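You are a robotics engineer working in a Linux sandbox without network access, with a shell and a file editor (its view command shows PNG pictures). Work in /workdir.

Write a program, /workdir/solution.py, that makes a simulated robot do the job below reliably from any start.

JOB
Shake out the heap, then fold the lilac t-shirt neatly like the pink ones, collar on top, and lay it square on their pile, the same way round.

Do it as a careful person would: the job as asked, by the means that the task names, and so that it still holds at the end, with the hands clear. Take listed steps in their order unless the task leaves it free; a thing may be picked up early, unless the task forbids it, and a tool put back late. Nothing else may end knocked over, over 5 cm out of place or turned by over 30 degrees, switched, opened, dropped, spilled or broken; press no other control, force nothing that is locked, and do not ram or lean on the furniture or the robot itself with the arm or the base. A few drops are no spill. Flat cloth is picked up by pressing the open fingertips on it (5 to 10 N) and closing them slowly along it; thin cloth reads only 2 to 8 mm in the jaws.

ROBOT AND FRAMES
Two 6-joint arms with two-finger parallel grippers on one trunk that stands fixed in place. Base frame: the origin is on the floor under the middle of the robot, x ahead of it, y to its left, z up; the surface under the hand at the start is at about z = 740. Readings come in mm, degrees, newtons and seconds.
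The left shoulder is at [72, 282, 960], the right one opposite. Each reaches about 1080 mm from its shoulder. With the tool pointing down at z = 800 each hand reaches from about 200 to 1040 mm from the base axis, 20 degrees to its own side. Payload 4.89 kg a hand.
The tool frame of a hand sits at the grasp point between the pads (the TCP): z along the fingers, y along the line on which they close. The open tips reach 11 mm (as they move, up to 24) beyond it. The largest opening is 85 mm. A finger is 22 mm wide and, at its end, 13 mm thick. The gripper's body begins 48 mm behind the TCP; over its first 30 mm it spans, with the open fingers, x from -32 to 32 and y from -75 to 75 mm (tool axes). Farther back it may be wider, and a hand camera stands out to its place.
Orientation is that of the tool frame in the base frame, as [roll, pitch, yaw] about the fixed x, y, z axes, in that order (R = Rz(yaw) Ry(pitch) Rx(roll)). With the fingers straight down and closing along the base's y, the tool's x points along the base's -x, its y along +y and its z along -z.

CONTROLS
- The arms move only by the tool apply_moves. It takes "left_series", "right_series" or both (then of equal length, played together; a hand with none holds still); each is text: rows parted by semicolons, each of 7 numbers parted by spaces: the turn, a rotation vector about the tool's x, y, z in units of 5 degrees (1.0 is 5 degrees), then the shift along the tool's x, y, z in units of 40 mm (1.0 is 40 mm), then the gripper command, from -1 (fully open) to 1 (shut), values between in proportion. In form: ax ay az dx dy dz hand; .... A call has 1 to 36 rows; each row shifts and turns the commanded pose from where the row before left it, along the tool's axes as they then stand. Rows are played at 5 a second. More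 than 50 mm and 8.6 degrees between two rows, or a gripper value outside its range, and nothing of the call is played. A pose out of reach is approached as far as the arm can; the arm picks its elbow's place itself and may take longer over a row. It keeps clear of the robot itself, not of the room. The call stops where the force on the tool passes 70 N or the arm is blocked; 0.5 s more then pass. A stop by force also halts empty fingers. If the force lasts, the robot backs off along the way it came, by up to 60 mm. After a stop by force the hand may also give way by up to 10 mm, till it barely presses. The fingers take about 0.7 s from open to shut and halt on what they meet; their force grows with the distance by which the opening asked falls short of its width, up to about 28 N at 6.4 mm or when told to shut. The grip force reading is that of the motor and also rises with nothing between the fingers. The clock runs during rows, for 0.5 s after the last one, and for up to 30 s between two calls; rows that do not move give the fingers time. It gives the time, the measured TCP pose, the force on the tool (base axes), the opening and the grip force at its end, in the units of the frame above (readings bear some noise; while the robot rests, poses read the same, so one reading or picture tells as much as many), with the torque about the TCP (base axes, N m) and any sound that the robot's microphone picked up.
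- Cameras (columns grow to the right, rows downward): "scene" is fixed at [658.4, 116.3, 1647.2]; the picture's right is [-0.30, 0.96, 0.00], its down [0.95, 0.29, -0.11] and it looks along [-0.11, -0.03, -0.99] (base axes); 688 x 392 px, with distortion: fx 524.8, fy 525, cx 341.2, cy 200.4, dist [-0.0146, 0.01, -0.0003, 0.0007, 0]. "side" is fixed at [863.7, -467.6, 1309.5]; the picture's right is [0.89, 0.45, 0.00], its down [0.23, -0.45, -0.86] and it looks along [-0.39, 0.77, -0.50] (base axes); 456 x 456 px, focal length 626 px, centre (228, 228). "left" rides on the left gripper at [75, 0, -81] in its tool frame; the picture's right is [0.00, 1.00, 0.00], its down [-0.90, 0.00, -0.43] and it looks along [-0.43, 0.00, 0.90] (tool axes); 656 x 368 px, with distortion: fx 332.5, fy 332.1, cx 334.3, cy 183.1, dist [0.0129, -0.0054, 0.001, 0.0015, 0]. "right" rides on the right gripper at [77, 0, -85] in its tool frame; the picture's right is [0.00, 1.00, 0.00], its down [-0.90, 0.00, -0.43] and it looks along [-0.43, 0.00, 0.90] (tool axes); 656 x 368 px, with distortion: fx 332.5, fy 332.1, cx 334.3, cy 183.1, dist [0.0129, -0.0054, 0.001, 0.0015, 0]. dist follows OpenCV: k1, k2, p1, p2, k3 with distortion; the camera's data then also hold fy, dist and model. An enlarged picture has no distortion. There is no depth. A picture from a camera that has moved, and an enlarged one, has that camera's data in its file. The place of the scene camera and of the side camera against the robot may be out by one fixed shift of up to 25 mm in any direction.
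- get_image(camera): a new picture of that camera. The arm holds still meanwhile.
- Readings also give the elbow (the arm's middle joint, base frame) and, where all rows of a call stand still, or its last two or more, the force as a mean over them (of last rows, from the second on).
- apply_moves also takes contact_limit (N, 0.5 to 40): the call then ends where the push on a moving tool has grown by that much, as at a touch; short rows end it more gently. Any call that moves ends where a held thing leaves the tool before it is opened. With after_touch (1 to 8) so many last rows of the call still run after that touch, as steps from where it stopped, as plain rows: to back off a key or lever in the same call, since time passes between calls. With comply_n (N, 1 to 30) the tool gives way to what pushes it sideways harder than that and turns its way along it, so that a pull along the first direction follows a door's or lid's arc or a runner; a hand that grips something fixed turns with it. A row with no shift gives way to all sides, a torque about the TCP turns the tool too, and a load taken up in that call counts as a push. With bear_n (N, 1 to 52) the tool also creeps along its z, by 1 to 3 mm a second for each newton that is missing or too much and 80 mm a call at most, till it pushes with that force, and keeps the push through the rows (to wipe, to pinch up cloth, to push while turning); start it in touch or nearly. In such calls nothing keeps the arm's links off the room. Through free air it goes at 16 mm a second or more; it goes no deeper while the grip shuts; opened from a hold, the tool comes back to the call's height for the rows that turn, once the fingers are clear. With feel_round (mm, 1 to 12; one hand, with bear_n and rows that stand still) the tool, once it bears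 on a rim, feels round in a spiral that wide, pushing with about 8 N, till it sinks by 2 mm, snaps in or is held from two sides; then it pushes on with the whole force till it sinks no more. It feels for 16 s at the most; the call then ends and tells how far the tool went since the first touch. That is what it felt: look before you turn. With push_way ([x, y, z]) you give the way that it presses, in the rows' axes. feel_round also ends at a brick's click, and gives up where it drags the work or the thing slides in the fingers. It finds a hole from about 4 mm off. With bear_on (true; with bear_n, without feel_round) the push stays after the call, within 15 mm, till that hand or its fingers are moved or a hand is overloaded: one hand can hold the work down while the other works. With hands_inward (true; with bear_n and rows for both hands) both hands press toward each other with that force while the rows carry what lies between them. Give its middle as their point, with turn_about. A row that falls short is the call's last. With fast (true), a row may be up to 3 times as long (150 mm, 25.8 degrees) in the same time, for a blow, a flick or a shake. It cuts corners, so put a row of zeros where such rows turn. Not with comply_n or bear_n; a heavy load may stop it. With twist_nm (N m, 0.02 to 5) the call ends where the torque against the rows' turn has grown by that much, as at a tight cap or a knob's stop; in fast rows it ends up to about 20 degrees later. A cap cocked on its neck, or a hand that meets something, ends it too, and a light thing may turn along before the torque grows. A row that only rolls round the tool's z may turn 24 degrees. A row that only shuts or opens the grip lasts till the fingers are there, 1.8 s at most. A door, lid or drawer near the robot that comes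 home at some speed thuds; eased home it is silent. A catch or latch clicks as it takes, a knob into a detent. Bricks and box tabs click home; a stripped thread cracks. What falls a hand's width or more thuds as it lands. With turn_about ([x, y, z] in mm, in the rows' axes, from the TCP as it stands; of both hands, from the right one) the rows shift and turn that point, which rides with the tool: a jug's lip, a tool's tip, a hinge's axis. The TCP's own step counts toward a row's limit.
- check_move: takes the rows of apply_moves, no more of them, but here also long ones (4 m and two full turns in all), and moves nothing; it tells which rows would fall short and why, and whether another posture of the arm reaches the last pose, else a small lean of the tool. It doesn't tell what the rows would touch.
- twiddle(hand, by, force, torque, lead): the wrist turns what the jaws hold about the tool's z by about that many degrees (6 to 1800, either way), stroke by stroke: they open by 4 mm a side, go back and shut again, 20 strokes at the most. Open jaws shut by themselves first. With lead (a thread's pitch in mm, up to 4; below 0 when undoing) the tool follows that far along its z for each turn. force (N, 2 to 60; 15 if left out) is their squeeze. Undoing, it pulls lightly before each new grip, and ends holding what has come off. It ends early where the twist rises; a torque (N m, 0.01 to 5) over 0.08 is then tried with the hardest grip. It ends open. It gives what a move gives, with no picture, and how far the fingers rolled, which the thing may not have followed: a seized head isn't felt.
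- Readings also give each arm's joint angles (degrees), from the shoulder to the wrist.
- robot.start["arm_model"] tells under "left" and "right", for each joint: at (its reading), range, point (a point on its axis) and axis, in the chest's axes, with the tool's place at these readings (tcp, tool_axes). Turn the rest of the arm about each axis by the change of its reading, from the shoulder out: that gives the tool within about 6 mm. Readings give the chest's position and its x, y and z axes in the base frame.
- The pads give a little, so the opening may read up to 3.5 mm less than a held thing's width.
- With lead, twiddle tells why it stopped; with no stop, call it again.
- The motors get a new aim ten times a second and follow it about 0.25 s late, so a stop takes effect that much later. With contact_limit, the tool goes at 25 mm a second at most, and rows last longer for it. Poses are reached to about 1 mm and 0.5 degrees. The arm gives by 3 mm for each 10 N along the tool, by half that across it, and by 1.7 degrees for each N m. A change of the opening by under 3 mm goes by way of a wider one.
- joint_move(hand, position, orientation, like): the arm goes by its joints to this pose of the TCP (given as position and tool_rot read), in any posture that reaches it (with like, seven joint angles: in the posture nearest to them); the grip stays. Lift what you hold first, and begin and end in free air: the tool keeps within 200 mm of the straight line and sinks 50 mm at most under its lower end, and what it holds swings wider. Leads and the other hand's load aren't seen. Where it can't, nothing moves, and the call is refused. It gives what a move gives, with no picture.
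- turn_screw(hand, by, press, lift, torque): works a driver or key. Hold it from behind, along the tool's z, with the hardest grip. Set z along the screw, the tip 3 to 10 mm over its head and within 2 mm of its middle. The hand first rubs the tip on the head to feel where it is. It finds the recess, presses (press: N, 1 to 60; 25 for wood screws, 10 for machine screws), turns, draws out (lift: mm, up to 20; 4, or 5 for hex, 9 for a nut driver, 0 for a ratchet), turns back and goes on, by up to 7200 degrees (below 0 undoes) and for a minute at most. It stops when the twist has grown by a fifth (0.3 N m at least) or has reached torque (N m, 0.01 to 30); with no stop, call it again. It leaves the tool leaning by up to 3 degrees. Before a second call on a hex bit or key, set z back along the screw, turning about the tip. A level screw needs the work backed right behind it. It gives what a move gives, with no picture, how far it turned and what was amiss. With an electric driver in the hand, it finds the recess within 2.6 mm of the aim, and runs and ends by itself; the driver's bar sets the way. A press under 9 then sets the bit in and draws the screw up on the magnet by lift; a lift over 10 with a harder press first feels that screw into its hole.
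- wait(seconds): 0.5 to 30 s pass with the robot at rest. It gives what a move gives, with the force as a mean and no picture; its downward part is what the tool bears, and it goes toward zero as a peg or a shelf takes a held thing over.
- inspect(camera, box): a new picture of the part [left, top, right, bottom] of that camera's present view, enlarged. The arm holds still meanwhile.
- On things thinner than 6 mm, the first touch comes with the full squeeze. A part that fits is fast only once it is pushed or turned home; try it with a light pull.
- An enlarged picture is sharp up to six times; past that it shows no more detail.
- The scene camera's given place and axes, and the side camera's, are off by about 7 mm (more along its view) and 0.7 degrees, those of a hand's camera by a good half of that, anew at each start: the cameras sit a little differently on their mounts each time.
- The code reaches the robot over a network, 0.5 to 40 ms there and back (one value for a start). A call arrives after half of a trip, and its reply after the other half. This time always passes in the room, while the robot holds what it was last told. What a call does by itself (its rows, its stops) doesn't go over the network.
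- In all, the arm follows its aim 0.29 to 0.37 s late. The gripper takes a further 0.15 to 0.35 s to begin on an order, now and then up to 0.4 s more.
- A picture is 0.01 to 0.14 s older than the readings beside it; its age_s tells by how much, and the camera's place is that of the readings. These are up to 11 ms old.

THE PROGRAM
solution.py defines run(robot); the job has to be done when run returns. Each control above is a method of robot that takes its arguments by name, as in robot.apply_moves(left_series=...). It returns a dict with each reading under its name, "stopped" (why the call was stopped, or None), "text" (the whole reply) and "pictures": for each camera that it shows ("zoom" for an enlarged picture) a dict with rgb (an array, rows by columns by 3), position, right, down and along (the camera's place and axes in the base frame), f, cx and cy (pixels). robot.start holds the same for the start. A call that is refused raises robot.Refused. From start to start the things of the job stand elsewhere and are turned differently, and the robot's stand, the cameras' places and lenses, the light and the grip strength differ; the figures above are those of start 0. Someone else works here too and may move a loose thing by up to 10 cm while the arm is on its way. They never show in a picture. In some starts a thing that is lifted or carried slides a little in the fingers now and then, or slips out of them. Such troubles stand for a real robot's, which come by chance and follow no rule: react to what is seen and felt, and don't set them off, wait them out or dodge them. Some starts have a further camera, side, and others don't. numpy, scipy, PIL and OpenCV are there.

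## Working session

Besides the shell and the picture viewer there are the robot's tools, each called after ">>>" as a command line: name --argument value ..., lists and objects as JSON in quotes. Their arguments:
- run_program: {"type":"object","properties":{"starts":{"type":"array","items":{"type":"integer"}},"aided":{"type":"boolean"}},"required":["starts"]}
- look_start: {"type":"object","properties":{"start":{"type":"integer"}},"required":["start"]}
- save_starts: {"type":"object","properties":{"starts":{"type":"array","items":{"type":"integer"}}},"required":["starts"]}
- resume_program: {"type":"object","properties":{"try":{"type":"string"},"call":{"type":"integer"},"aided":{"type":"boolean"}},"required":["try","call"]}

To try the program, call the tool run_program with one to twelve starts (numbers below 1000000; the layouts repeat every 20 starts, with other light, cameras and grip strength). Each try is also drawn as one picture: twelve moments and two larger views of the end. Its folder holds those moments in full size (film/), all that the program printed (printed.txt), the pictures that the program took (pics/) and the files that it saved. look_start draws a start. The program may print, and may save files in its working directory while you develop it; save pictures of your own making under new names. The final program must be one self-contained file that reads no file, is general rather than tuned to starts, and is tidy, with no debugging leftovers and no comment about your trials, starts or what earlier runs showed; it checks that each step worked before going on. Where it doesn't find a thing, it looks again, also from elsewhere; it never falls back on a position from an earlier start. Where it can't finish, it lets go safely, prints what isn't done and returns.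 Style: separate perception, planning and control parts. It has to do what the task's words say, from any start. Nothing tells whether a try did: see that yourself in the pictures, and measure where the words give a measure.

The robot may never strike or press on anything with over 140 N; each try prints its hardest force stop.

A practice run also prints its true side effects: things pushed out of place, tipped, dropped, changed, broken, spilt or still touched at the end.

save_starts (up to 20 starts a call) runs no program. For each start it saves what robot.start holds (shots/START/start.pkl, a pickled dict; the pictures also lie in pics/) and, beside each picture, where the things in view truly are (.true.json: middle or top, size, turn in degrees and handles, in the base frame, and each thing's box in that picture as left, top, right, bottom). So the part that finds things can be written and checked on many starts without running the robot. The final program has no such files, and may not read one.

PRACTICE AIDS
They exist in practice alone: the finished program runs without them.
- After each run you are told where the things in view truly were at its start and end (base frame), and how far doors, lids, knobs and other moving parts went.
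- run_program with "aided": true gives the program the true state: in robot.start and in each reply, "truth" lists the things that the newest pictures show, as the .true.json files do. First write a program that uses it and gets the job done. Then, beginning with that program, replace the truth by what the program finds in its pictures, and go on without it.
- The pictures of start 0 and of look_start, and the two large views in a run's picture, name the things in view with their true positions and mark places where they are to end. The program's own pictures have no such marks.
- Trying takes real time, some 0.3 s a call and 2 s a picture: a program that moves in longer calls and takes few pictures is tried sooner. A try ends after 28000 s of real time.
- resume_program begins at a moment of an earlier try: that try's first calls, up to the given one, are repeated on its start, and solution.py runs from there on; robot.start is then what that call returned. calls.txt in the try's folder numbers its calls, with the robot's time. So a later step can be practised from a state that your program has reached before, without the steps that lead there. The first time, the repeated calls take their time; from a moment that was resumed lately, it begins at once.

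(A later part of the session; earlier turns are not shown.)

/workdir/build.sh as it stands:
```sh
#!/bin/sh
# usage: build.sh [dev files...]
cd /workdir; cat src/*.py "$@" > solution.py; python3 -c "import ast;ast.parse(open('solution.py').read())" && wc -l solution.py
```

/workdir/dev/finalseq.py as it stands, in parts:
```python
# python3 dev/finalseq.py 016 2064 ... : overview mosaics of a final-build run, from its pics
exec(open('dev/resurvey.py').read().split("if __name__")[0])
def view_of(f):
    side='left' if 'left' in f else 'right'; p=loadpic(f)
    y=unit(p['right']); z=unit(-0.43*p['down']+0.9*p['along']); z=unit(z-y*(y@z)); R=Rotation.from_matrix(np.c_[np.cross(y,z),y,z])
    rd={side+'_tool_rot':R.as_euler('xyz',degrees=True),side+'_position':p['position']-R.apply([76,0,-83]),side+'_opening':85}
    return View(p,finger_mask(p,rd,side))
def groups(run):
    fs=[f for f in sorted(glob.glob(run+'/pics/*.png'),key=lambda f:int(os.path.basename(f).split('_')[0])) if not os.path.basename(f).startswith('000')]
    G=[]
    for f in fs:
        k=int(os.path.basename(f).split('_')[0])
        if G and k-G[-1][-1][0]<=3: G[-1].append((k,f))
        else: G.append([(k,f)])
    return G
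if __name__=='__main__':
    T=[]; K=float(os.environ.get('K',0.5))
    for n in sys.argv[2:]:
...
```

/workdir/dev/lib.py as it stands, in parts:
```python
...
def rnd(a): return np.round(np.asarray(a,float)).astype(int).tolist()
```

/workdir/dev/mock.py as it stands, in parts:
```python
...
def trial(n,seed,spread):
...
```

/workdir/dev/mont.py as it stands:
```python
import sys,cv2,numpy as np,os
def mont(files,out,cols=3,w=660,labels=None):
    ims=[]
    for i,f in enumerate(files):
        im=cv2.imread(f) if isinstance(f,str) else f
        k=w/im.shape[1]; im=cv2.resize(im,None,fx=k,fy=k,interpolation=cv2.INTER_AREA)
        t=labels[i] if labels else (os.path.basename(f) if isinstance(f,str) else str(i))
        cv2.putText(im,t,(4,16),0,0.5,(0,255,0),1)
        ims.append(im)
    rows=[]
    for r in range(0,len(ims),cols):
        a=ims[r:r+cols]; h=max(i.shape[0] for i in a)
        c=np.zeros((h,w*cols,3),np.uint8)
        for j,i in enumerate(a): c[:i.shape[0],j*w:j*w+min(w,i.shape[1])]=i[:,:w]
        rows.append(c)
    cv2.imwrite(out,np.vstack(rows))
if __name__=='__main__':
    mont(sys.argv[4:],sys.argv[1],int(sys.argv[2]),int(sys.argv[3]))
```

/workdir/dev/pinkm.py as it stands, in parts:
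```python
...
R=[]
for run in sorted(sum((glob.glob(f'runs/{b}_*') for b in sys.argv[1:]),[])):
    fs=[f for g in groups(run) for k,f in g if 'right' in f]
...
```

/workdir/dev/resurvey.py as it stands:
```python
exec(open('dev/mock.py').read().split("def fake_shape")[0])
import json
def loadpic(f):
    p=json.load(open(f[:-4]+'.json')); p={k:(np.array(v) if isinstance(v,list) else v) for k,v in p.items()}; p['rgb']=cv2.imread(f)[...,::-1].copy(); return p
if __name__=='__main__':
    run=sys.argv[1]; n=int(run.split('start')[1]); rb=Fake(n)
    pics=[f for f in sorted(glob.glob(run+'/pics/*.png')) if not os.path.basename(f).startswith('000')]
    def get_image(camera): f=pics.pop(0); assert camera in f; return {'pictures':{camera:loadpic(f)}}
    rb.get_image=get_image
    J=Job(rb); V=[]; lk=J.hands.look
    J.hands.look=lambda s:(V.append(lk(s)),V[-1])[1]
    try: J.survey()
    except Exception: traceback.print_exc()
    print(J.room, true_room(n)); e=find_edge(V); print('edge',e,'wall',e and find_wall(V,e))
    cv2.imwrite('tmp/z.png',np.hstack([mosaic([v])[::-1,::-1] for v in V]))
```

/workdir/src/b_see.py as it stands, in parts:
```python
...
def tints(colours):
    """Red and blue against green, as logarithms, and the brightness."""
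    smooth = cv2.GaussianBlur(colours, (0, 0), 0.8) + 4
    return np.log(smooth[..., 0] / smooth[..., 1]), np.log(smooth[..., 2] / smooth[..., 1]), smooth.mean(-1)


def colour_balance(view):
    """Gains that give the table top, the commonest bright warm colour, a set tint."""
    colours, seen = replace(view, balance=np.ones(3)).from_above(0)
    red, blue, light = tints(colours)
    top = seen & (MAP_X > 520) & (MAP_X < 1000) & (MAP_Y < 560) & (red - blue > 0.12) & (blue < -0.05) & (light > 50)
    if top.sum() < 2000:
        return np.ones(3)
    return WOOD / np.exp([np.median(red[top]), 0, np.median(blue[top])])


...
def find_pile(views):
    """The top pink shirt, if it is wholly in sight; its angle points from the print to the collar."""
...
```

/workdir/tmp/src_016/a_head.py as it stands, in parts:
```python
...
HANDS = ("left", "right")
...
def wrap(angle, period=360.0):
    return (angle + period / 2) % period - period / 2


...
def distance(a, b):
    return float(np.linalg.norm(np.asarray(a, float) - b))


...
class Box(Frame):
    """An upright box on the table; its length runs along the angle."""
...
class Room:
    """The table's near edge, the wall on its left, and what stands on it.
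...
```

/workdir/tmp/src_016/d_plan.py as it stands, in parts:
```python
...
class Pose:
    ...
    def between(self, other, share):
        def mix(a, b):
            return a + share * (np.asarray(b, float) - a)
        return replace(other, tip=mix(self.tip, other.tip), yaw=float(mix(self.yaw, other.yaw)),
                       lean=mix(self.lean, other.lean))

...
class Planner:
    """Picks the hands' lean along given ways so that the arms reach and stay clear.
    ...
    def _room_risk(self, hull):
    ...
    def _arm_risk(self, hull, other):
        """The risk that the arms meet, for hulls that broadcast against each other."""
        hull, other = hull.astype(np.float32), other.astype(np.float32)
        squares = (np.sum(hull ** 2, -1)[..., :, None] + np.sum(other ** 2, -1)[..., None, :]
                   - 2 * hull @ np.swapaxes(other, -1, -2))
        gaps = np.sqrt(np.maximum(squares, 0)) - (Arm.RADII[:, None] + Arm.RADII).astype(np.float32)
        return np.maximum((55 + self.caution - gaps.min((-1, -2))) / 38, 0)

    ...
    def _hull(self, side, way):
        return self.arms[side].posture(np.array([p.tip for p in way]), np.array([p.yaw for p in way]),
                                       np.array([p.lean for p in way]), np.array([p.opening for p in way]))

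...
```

```bash
cd /workdir && python3 - <<'E'
def sub(path,old,new):
    s=open(path).read(); assert s.count(old)==1,(path,old,s.count(old)); open(path,'w').write(s.replace(old,new))
sub('src/b_see.py','''    red, blue, light = tints(colours)
    return (red > 0.22) & (blue > -0.08) & (red - blue > 0.12) & (light > 35)
''','''    """In strong light the camera cuts the red off, so less of it is asked there."""
    red, blue, light = tints(colours)
    plain = (red > 0.22) & (red - blue > 0.12) & (light > 35)
    washed_out = (red + blue > 0.10) & (red - blue > 0.05) & (light > 205)
    return (plain | washed_out) & (blue > -0.08)
''')
E
cat > dev/pinkg.py <<'E'
exec(open('dev/finalseq.py').read().split("if __name__=='__main__':\n    T")[0])
new=is_pink
def old(colours):
    red, blue, light = tints(colours)
    return (red > 0.22) & (blue > -0.08) & (red - blue > 0.12) & (light > 35)
D=[]; fails={}
for run in sorted(sum((glob.glob(f'runs/{b}_*') for b in sys.argv[1:]),[])):
    fs=[f for g in groups(run) for k,f in g if 'right' in f]
    if len(fs)<2: continue
    V=[view_of(f) for f in fs[:2]]; ref=None
    for g in (1,1.1,1.2,1.3):
        W=[replace(v,picture={**v.picture,'rgb':np.clip(v.picture['rgb']*float(g),0,255).astype(np.uint8)}) for v in V]; v=replace(W[1],balance=colour_balance(W[0]))
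        for name,fn in (('old',old),('new',new)):
            is_pink=fn; p=find_pile([v]); ref=ref or p
            err=p and max(distance(p.centre,ref.centre),abs(wrap(p.angle-ref.angle))*2)
            if g==1 and name=='new': D.append(err)
            if not p or err>6: fails.setdefault((g,name),[]).append((run.split('start')[1],p and round(err)))
print('max change at gain 1',max(D)); [print(k,v) for k,v in sorted(fails.items())]
E
python3 dev/pinkg.py 013 014 015 016 018 019 020
```

```text
max change at gain 1 3.754038431561696
(1.1, 'new') [('46', 9), ('300011', 6)]
(1.1, 'old') [('5505', None), ('46', 9), ('54', None), ('11077', None), ('460227', 6), ('520234', None)]
(1.2, 'new') [('5505', None), ('43', 7), ('45', 7), ('49', 6), ('54', None), ('14068', 7), ('3070', 7), ('300011', 6), ('460227', 14), ('520234', 6), ('540236', 6)]
(1.2, 'old') [('5505', None), ('5707', 15), ('6010', None), ('7012', 9), ('40', None), ('45', 7), ('46', 7), ('49', 6), ('54', None), ('58', None), ('14068', 6), ('3070', 7), ('4071', None), ('11077', None), ('210002', 10), ('230004', 19), ('290010', None), ('330014', 12), ('340015', None), ('440224', 20), ('460227', None), ('520234', None)]
(1.3, 'new') [('5505', None), ('5707', 7), ('5808', 7), ('6010', None), ('40', 10), ('46', 12), ('54', None), ('58', None), ('12079', 7), ('14068', 7), ('3070', 7), ('11077', None), ('290010', None), ('440224', None), ('460227', None), ('520234', None)]
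(1.3, 'old') [('5000', 7), ('5101', None), ('5505', None), ('5606', None), ('5707', None), ('5808', 8), ('6010', None), ('6111', None), ('7012', None), ('7906', 13), ('40', None), ('43', 11), ('46', None), ('54', None), ('58', None), ('1062', 10), ('12079', 7), ('13067', None), ('14068', 6), ('16061', None), ('2064', 7), ('3070', 7), ('4071', None), ('9073', None), ('11077', None), ('210002', None), ('230004', None), ('290010', None), ('330014', None), ('340015', None), ('360017', None), ('440224', None), ('460227', None), ('520234', None), ('540236', None)]
```

```bash
cd /workdir && ./build.sh && awk 'length>120' solution.py | wc -l && grep -c 'open(\|pickle\|import time\|truth\|debug' solution.py; md5sum solution.py; cp solution.py tmp/solution_021.py; cp -r src tmp/src_021; export OMP_NUM_THREADS=1; python3 dev/mock.py 5 0 4 | cut -c1-200
```

```text
1675 solution.py
0
0
5e7c261f004b81029dc9e5eb85474d00  solution.py
0 e501 lane -20,125,-15 t=189 cpu 12 one one two:two two:sleeves hem fold fold fold place place 
4 e450 lane 0,168,-18 t=235 cpu 15 one one two:two two:sleeves hem two:sleeves hem fold fold fold place place 
```

>>> run_program --starts '[11077,600100,610203,620304,630405,640506,650609,660712,670814,680916,691017,701118]'

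```text
start 11077: the program ran to its end; ended at 228 s after 196 calls; force stops 0; side effects: none; picture: runs/021_start11077/film.png
truly, at the start (base frame, mm): lilac t-shirt middle [609.0, 102.0, 772.0]; folded pink t-shirt middle [620.0, -298.0, 771.0], turned -88.0 degrees; folded pink t-shirt middle [629.0, -293.0, 750.0], turned -91.0 degrees; white laundry basket middle [884.0, 407.0, 790.0], turned 177.0 degrees
truly, at the end (base frame, mm): lilac t-shirt middle [631.0, -286.0, 797.0]; folded pink t-shirt middle [620.0, -298.0, 771.0], turned -88.0 degrees; folded pink t-shirt middle [629.0, -293.0, 750.0], turned -91.0 degrees
Done: the lilac shirt lies folded on the pile.

start 600100: the program ran to its end; ended at 369 s after 294 calls; force stops 0; side effects: none; picture: runs/021_start600100/film.png
truly, at the start (base frame, mm): lilac t-shirt middle [716.0, 115.0, 772.0]; folded pink t-shirt middle [703.0, -290.0, 771.0], turned -96.0 degrees; folded pink t-shirt middle [712.0, -292.0, 750.0], turned -98.0 degrees
truly, at the end (base frame, mm): lilac t-shirt middle [689.0, -288.0, 796.0]; folded pink t-shirt middle [703.0, -290.0, 771.0], turned -96.0 degrees; folded pink t-shirt middle [712.0, -292.0, 750.0], turned -98.0 degrees
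Done: the lilac shirt lies folded on the pile.

start 610203: the program ran to its end; ended at 393 s after 333 calls; force stops 0; side effects: none; picture: runs/021_start610203/film.png
truly, at the start (base frame, mm): lilac t-shirt middle [581.0, 131.0, 772.0]; folded pink t-shirt middle [557.0, -250.0, 771.0], turned -84.0 degrees; folded pink t-shirt middle [569.0, -241.0, 750.0], turned -86.0 degrees
truly, at the end (base frame, mm): lilac t-shirt middle [556.0, -260.0, 796.0]; folded pink t-shirt middle [557.0, -250.0, 771.0], turned -84.0 degrees; folded pink t-shirt middle [569.0, -241.0, 750.0], turned -86.0 degrees
A step failed: a move fell short.
Starting over: the shirt is not neatly folded in half.
Done: the lilac shirt lies folded on the pile.

start 620304: the program ran to its end; ended at 233 s after 196 calls; force stops 0; side effects: none; picture: runs/021_start620304/film.png
truly, at the start (base frame, mm): lilac t-shirt middle [671.0, 151.0, 770.0]; folded pink t-shirt middle [684.0, -287.0, 771.0], turned -58.0 degrees; folded pink t-shirt middle [689.0, -278.0, 750.0], turned -60.0 degrees; white laundry basket middle [848.0, 452.0, 790.0], turned 155.0 degrees
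truly, at the end (base frame, mm): lilac t-shirt middle [684.0, -283.0, 796.0]; folded pink t-shirt middle [684.0, -287.0, 771.0], turned -58.0 degrees; folded pink t-shirt middle [689.0, -278.0, 750.0], turned -60.0 degrees
Done: the lilac shirt lies folded on the pile.

start 630405: the program ran to its end; ended at 231 s after 196 calls; force stops 0; side effects: none; picture: runs/021_start630405/film.png
truly, at the start (base frame, mm): lilac t-shirt middle [611.0, 109.0, 772.0]; folded pink t-shirt middle [623.0, -353.0, 771.0], turned -84.0 degrees; folded pink t-shirt middle [635.0, -344.0, 750.0], turned -87.0 degrees; white laundry basket middle [784.0, 412.0, 790.0], turned 170.0 degrees
truly, at the end (base frame, mm): lilac t-shirt middle [615.0, -350.0, 795.0]; folded pink t-shirt middle [623.0, -353.0, 771.0], turned -84.0 degrees; folded pink t-shirt middle [635.0, -344.0, 750.0], turned -87.0 degrees
Done: the lilac shirt lies folded on the pile.

start 640506: the program ran to its end; ended at 209 s after 176 calls; force stops 0; side effects: none; picture: runs/021_start640506/film.png
truly, at the start (base frame, mm): lilac t-shirt middle [674.0, 95.0, 770.0]; folded pink t-shirt middle [688.0, -320.0, 771.0], turned -85.0 degrees; folded pink t-shirt middle [701.0, -311.0, 750.0], turned -88.0 degrees; white laundry basket middle [850.0, 428.0, 790.0], turned -169.0 degrees
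truly, at the end (base frame, mm): lilac t-shirt middle [694.0, -328.0, 796.0]; folded pink t-shirt middle [687.0, -320.0, 771.0], turned -85.0 degrees; folded pink t-shirt middle [700.0, -312.0, 750.0], turned -88.0 degrees
Done: the lilac shirt lies folded on the pile.

start 650609: the program ran to its end; ended at 241 s after 196 calls; force stops 0; side effects: none; picture: runs/021_start650609/film.png
truly, at the start (base frame, mm): lilac t-shirt middle [577.0, 193.0, 770.0]; folded pink t-shirt middle [605.0, -225.0, 771.0], turned -77.0 degrees; folded pink t-shirt middle [616.0, -213.0, 750.0], turned -80.0 degrees; white laundry basket middle [788.0, 486.0, 790.0], turned 171.0 degrees
truly, at the end (base frame, mm): lilac t-shirt middle [606.0, -220.0, 795.0]; folded pink t-shirt middle [605.0, -225.0, 771.0], turned -77.0 degrees; folded pink t-shirt middle [616.0, -213.0, 750.0], turned -80.0 degrees
Done: the lilac shirt lies folded on the pile.

start 660712: the program ran to its end; ended at 186 s after 156 calls; force stops 0; side effects: none; picture: runs/021_start660712/film.png
truly, at the start (base frame, mm): lilac t-shirt middle [638.0, 116.0, 772.0]; folded pink t-shirt middle [626.0, -347.0, 771.0], turned -95.0 degrees; folded pink t-shirt middle [635.0, -348.0, 750.0], turned -97.0 degrees; white laundry basket middle [785.0, 409.0, 790.0], turned 180.0 degrees
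truly, at the end (base frame, mm): lilac t-shirt middle [622.0, -344.0, 796.0]; folded pink t-shirt middle [626.0, -347.0, 771.0], turned -95.0 degrees; folded pink t-shirt middle [635.0, -348.0, 750.0], turned -97.0 degrees
Done: the lilac shirt lies folded on the pile.

start 670814: the program ran to its end; ended at 264 s after 216 calls; force stops 0; side effects: none; picture: runs/021_start670814/film.png
truly, at the start (base frame, mm): lilac t-shirt middle [575.0, 206.0, 770.0]; white laundry basket middle [728.0, 526.0, 790.0], turned 171.0 degrees; folded pink t-shirt middle [628.0, -253.0, 771.0], turned -88.0 degrees; folded pink t-shirt middle [637.0, -248.0, 750.0], turned -90.0 degrees
truly, at the end (base frame, mm): lilac t-shirt middle [627.0, -247.0, 797.0]; folded pink t-shirt middle [628.0, -253.0, 771.0], turned -88.0 degrees; folded pink t-shirt middle [637.0, -248.0, 750.0], turned -90.0 degrees
Done: the lilac shirt lies folded on the pile.

start 680916: the program ran to its end; ended at 236 s after 190 calls; force stops 0; side effects: none; picture: runs/021_start680916/film.png
truly, at the start (base frame, mm): lilac t-shirt middle [692.0, 137.0, 772.0]; folded pink t-shirt middle [674.0, -252.0, 771.0], turned -82.0 degrees; folded pink t-shirt middle [686.0, -241.0, 750.0], turned -85.0 degrees; white laundry basket middle [898.0, 431.0, 790.0], turned -163.0 degrees
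truly, at the end (base frame, mm): lilac t-shirt middle [684.0, -253.0, 794.0]; folded pink t-shirt middle [682.0, -243.0, 771.0], turned -78.0 degrees; folded pink t-shirt middle [691.0, -234.0, 750.0], turned -83.0 degrees
Done: the lilac shirt lies folded on the pile.

start 691017: the program ran to its end; ended at 235 s after 196 calls; force stops 0; side effects: none; picture: runs/021_start691017/film.png
truly, at the start (base frame, mm): lilac t-shirt middle [609.0, 102.0, 772.0]; folded pink t-shirt middle [620.0, -298.0, 771.0], turned -88.0 degrees; folded pink t-shirt middle [629.0, -293.0, 750.0], turned -91.0 degrees; white laundry basket middle [884.0, 407.0, 790.0], turned 177.0 degrees
truly, at the end (base frame, mm): lilac t-shirt middle [624.0, -307.0, 796.0]; folded pink t-shirt middle [620.0, -298.0, 771.0], turned -88.0 degrees; folded pink t-shirt middle [629.0, -293.0, 750.0], turned -91.0 degrees
Done: the lilac shirt lies folded on the pile.

start 701118: the program ran to its end; ended at 210 s after 176 calls; force stops 0; side effects: none; picture: runs/021_start701118/film.png
truly, at the start (base frame, mm): lilac t-shirt middle [642.0, 137.0, 772.0]; folded pink t-shirt middle [632.0, -275.0, 771.0], turned -87.0 degrees; folded pink t-shirt middle [642.0, -269.0, 750.0], turned -90.0 degrees
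truly, at the end (base frame, mm): lilac t-shirt middle [628.0, -272.0, 798.0]; folded pink t-shirt middle [632.0, -275.0, 771.0], turned -87.0 degrees; folded pink t-shirt middle [642.0, -269.0, 750.0], turned -90.0 degrees
Done: the lilac shirt lies folded on the pile.
```

```bash
cd /workdir; python3 dev/finalends.py 021; python3 dev/finalseq.py 021 610203 680916
```

```text
021_start11077 size 195 x 219 (pink 196 x 221) off [14. 14.] skew 10.2 print True
021_start600100 size 205 x 225 (pink 199 x 222) off [-7.  5.] skew 3.2 print True
021_start610203 size 220 x 235 (pink 200 x 223) off [ 3. -3.] skew 3.2 print True
021_start620304 size 202 x 224 (pink 205 x 221) off [8. 8.] skew 3.9 print True
021_start630405 size 198 x 232 (pink 204 x 225) off [3. 3.] skew 1.7 print True
021_start640506 size 197 x 225 (pink 198 x 221) off [13. -6.] skew 3.3 print True
021_start650609 size 199 x 232 (pink 200 x 221) off [12.  4.] skew 5.6 print True
021_start660712 size 208 x 219 (pink 200 x 221) off [5. 3.] skew 4.6 print True
021_start670814 size 197 x 232 (pink 199 x 221) off [11.  9.] skew 3.8 print True
021_start680916 size 208 x 236 (pink 201 x 223) off [22.  1.] skew 4.2 print True
021_start691017 size 205 x 235 (pink 201 x 223) off [ 9. -8.] skew 1.5 print True
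021_start701118 size 205 x 221 (pink 199 x 221) off [10.  2.] skew 4.7 print True
```

View /workdir/tmp/zoom.png

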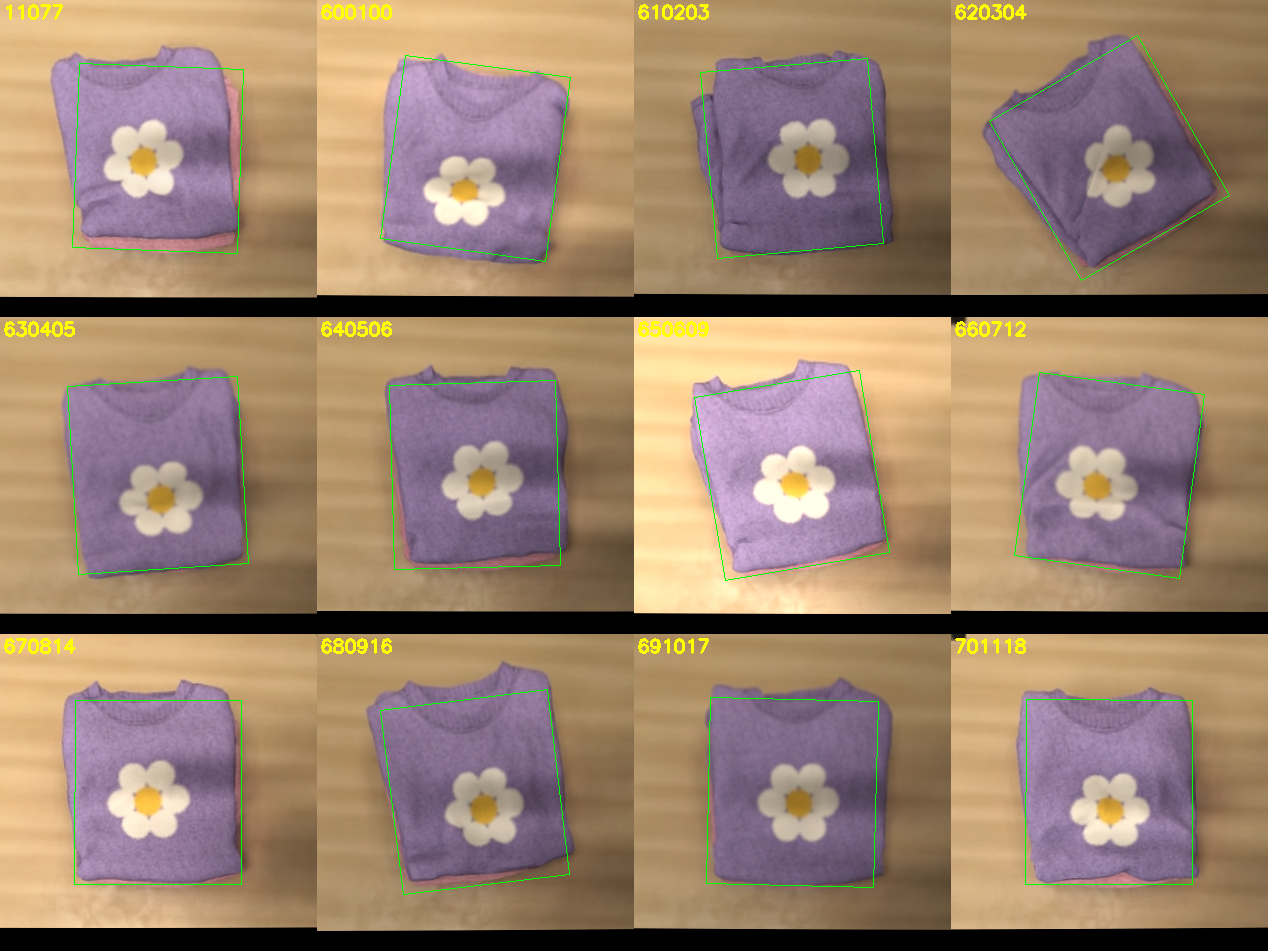

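View /workdir/tmp/seq.png

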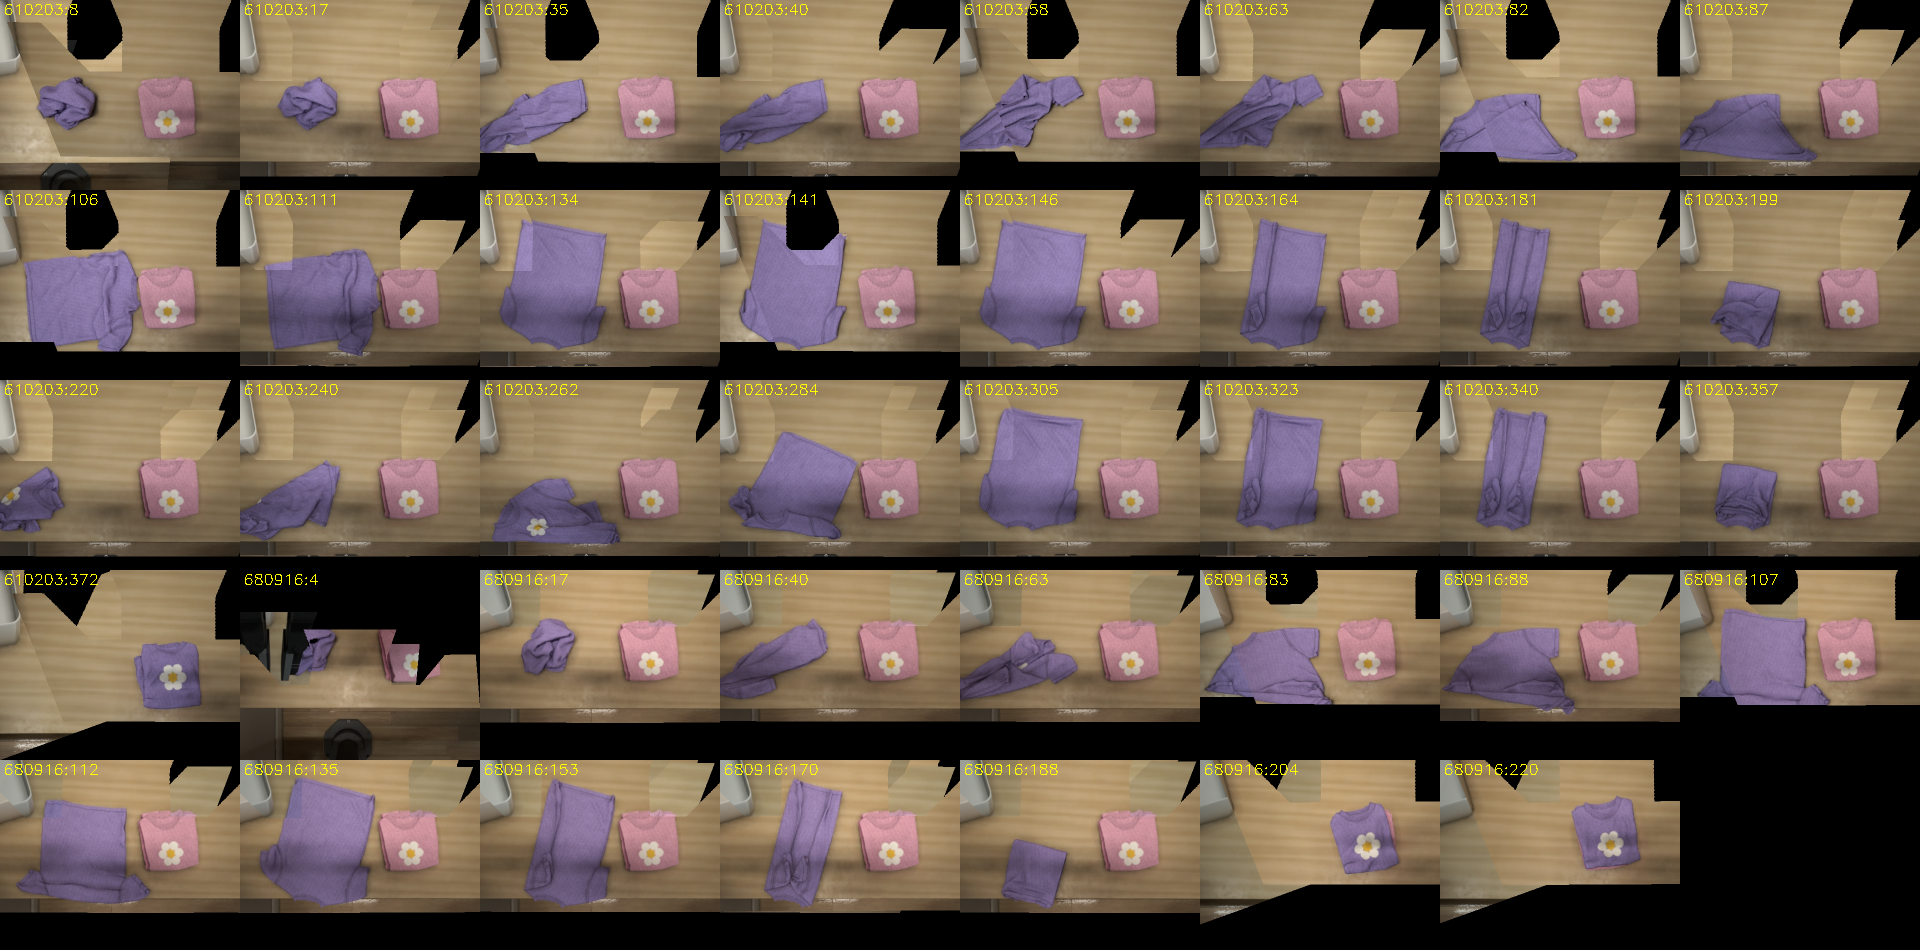

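```bash
cd /workdir && python3 - <<'E'
exec(open('dev/lib.py').read())
R=[]
for n in range(20):
    t=true_room(n); R.append([t.edge,t.wall,t.pile.centre[0]-t.edge,t.wall-t.pile.centre[1],wrap(t.pile.angle),t.basket.centre[0]-t.edge,t.wall-t.basket.centre[1],wrap(t.basket.angle,180)])
R=np.array(R); np.set_printoptions(suppress=True); print(R.min(0).round(),R.max(0).round())
E
cat > dev/randmock.py <<'E'
exec(open('dev/mock.py').read().split("if __name__")[0])
seed=int(sys.argv[1])
for k in range(int(sys.argv[2])):
    g=np.random.default_rng(1000*seed+k); u=g.uniform
    e=g.choice([300,350,400,450,500])+u(-6,4); w=g.choice([590,640,690])+u(-12,8)
    room=Room(e,w,Box(np.array([e+u(185,285),w-u(865,960)]),u(-35,35),223,201,41),Box(np.array([e+u(370,500),w-u(150,215)]),u(-27,27),300,230,100))
    true_room=lambda n:copy.deepcopy(room)
    print('w%d p%d,%d,%d b%d,%d,%d'%(w,room.pile.centre[0]-e,w-room.pile.centre[1],room.pile.angle,room.basket.centre[0]-e,w-room.basket.centre[1],room.basket.angle),end=' ')
    trial(int(g.integers(20)),1000*seed+k,True)
E
export OMP_NUM_THREADS=1 OPENBLAS_NUM_THREADS=1; (N=20 timeout 560 python3 dev/randmock.py 1 26 > tmp/o1 2>&1 & N=20 timeout 560 python3 dev/randmock.py 2 26 > tmp/o2 2>&1; wait); cat tmp/o1 tmp/o2 | wc -l; cat tmp/o1 tmp/o2 | grep -c 'fold fold fold place place $'; cat tmp/o1 tmp/o2 | grep -v 'fold fold fold place place $' | cut -c1-300
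```

```text
[293. 580. 174. 871. -22. 376. 133. -25.] [501. 694. 282. 952.  32. 490. 207.  89.]
52
44
w631 p270,872,-20 b451,156,-18 2 e494 lane -20,114,-5 t=269 cpu 21 one one two:two two:sleeves FAIL-hang_by_hem0@194 FAIL-hang_by_hem0@194 two:sleeves FAIL-hang_by_hem0@194 FAIL-hang_by_hem0@194 two:sleeves hem two:sleeves FAIL-hang_by_hem0@194 FAIL-hang_by_hem0@194 two:sleeves hem fold fold fold FA
w590 p204,920,27 b428,162,-7 3 e302 lane 40,79,-8 t=192 cpu 33 one one two:two two:sleeves hem fold fold fold place place {'Not done: the shirt is not neatly laid on the pile.', 'A step failed: there is no clear way for the arms.'}
w691 p229,932,-18 b438,187,14 8 e294 lane 40,203,-12 t=354 cpu 30 one one two:two two:sleeves FAIL-hang_by_hem0@199(held) one one two:two two:sleeves hem two:sleeves hem fold fold fold place place {'A step failed: there is no clear way for the arms.'}
w585 p273,924,-32 b485,202,9 7 e396 lane 40,61,-10 t=206 cpu 17 one one two:two two:sleeves hem two:sleeves hem fold fold fold FAIL-place3@261 FAIL-place3@261 FAIL-place3@261 STARTOVER 
w591 p284,958,-25 b396,165,-12 5 e452 lane -10,-17,0 t=153 cpu 20 one one two:two two:sleeves hem fold fold fold FAIL-place3@261 FAIL-place3@261 FAIL-place3@261 STARTOVER 
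w694 p274,866,6 b435,194,-26 18 e348 lane 40,252,-20 t=428 cpu 59 one one two:two two:sleeves FAIL-hang_by_hem0@194 FAIL-hang_by_hem0@194 two:sleeves FAIL-hang_by_hem0@199(held) one one two:two two:sleeves FAIL-hang_by_hem0@194 FAIL-hang_by_hem0@194 two:sleeves FAIL-hang_by_hem0@194 FAIL-hang_by_hem
w597 p227,896,-22 b458,169,12 15 e500 lane -20,100,-8 t=155 cpu 16 one one two:two two:sleeves hem fold fold fold FAIL-place3@261 FAIL-place3@261 FAIL-place3@261 STARTOVER 
w643 p281,880,-25 b453,206,-11 6 e446 lane 10,167,-15 t=246 cpu 18 one one two:two two:sleeves hem two:sleeves hem fold FAIL-fold1@251 fold fold place place 
```

```bash
cd /workdir && cat > dev/why.py <<'E'
# python3 dev/why.py w597 : dissect failures of a random layout (found by its tag in tmp/o1, tmp/o2)
exec(open('dev/mock.py').read().split("if __name__")[0])
def rand_room(seed,k):
    g=np.random.default_rng(1000*seed+k); u=g.uniform
    e=g.choice([300,350,400,450,500])+u(-6,4); w=g.choice([590,640,690])+u(-12,8)
    room=Room(e,w,Box(np.array([e+u(185,285),w-u(865,960)]),u(-35,35),223,201,41),Box(np.array([e+u(370,500),w-u(150,215)]),u(-27,27),300,230,100))
    return room,int(g.integers(20))
def dissect(P,ways):
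    out=[]
    for i in range(1,len(ways['left'])):
        for sh in (0.5,1):
            ps={s:ways[s][i-1].between(ways[s][i],sh) for s in HANDS}; H={s:P._hull(s,[ps[s]]) for s in HANDS}
            r={'arms':P._arm_risk(H['left'][1],H['right'][1])[0]}
            for s in HANDS: r[s[0]+'strain']=H[s][0][0]; r[s[0]+'room']=P._room_risk(H[s][1])[0]
            k=max(r,key=r.get); out.append((r[k],k,i-1+sh,len(ways['left'])-1,{s[0]:(rnd(p.tip),round(p.yaw),rnd(p.lean)) for s,p in ps.items()}))
    w=max(out,key=lambda o:o[0]); return '%.2f %s at %.1f/%d %s'%w
last=[]; _plan=Planner.plan
def plan(self,now,goals):
    ways,r=_plan(self,now,goals); last.append((r,self,ways)); return ways,r
Planner.plan=plan
def watch(cls,name):
    f=getattr(cls,name)
    def g(self,*a,**k):
        last.clear()
        try: return f(self,*a,**k)
        except Unreachable:
            who=[fr.name for fr in traceback.extract_stack() if fr.filename.endswith('f_job.py')][-3:]
            if any(x in ' '.join(who) for x in os.environ.get('ONLY','').split(',')):
                print('  ',name,who,dissect(*min(last,key=lambda e:e[0])[1:]) if last else 'no stance',file=sys.stderr)
            raise
    setattr(cls,name,g)
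if __name__=='__main__':
  watch(Planner,'choose_grips'); watch(Hands,'move')
  for a in sys.argv[1:]:
    seed,k=map(int,a.split(':')); room,n=rand_room(seed,k); true_room=lambda n:copy.deepcopy(room)
    print(a,'wall',round(room.wall),'pile',rnd(room.pile.centre),round(room.pile.angle),flush=True); trial(n,1000*seed+k,not os.environ.get('FOLD'))
E
for s in 1 2; do grep -vn 'fold fold fold place place $' tmp/o$s | cut -c1-40 | awk -F: -v s=$s '{print s":"$1-1, $2}'; done
```

```text
1:1 w631 p270,872,-20 b451,156,-18 2 e494 
1:7 w590 p204,920,27 b428,162,-7 3 e302 la
1:13 w691 p229,932,-18 b438,187,14 8 e294 
1:24 w585 p273,924,-32 b485,202,9 7 e396 l
2:3 w591 p284,958,-25 b396,165,-12 5 e452 
2:5 w694 p274,866,6 b435,194,-26 18 e348 l
2:9 w597 p227,896,-22 b458,169,12 15 e500
2:15 w643 p281,880,-25 b453,206,-11 6 e446
```

```bash
cd /workdir && export OMP_NUM_THREADS=1 OPENBLAS_NUM_THREADS=1; (FOLD=1 N=7 python3 dev/why.py 1:1 1:24 2:3 2:9 1:7 2:15 > tmp/w1 2>&1 & ONLY=hang_by_hem N=8 python3 dev/why.py 1:13 2:5 > tmp/w2 2>&1; wait); cat tmp/w1 tmp/w2 | cut -c1-215 | awk '!seen[substr($0,1,85)]++'
```

```text
1:1 wall 632 pile [765, -240] -21
   choose_grips ['first_in_reach', 'place', 'take'] 1.30 lstrain at 8.0/13 {'l': ([954, -238, 1052], -96, [58, -49]), 'r': ([904, -369, 1052], 54, [9, 3])}
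2 e494 lane -20,114,-5 t=49 cpu 8 fold fold fold FAIL-place3@261 FAIL-place3@261 FAIL-place3@261 STARTOVER 
1:24 wall 585 pile [670, -339] -32
   choose_grips ['first_in_reach', 'place', 'take'] 1.78 lstrain at 8.0/13 {'l': ([856, -372, 1051], -107, [58, -49]), 'r': ([781, -491, 1051], 43, [9, 3])}
7 e396 lane 40,61,-10 t=52 cpu 7 fold fold fold FAIL-place3@261 FAIL-place3@261 FAIL-place3@261 STARTOVER 
2:3 wall 591 pile [738, -367] -25
   choose_grips ['first_in_reach', 'place', 'take'] 3.60 lstrain at 8.0/13 {'l': ([926, -378, 1052], -99, [58, -49]), 'r': ([867, -505, 1052], 51, [10, 0])}
5 e452 lane -10,-17,0 t=50 cpu 8 fold fold fold FAIL-place3@261 FAIL-place3@261 FAIL-place3@261 STARTOVER 
2:9 wall 598 pile [728, -299] -22
   choose_grips ['first_in_reach', 'place', 'take'] 1.60 lstrain at 8.0/13 {'l': ([916, -300, 1051], -98, [58, -49]), 'r': ([863, -430, 1051], 52, [9, 3])}
15 e500 lane -20,100,-8 t=51 cpu 8 fold fold fold FAIL-place3@261 FAIL-place3@261 FAIL-place3@261 STARTOVER 
1:7 wall 591 pile [507, -330] 28
   move ['take_round', 'look_from', 'go'] 1.65 arms at 0.5/7 {'l': ([382, -319, 856], -77, [66, -2]), 'r': ([490, -391, 860], -47, [-7, -54])}
3 e302 lane 40,79,-8 t=84 cpu 9 fold fold fold place place {'A step failed: there is no clear way for the arms.', 'Not done: the shirt is not neatly laid on the pile.'}
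2:15 wall 643 pile [728, -237] -26
6 e446 lane 10,167,-15 t=89 cpu 6 fold fold fold place place 
1:13 wall 691 pile [525, -241] -18
   move ['take_round', 'first_in_reach', 'hang_by_hem'] 1.06 lroom at 7.5/9 {'l': ([745, 283, 813], 182, [-13, -37]), 'r': ([674, -41, 813], 172, [0, 0])}
8 e294 lane 40,203,-12 t=172 cpu 12 one one two:two two:sleeves FAIL-hang_by_hem0@199(held) one one two:two {'Not done: the shirt is not neatly shaken out flat, nor folded on one side, nor folded on both sides, nor 
2:5 wall 694 pile [624, -172] 6
   choose_grips ['first_in_reach', 'hang_by_hem', 'take'] 1.20 rroom at 14.5/15 {'l': ([859, 253, 762], -8, [2, 10]), 'r': ([749, -50, 762], -48, [0, 0])}
   choose_grips ['first_in_reach', 'hang_by_hem', 'take'] 1.25 rroom at 14.5/15 {'l': ([860, 254, 762], 12, [5, 9]), 'r': ([749, -51, 762], -48, [0, 0])}
   move ['take_round', 'first_in_reach', 'hang_by_hem'] 1.00 rroom at 8.5/9 {'l': ([861, 256, 762], 15, [2, 10]), 'r': ([748, -54, 762], 15, [0, 0])}
18 e348 lane 40,252,-20 t=174 cpu 17 one one two:two two:sleeves FAIL-hang_by_hem0@194 FAIL-hang_by_hem0@194 two:sleeves FAIL-hang_by_hem0@199(held) one one {'Not done: the shirt is not neatly shaken out flat, nor f
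```

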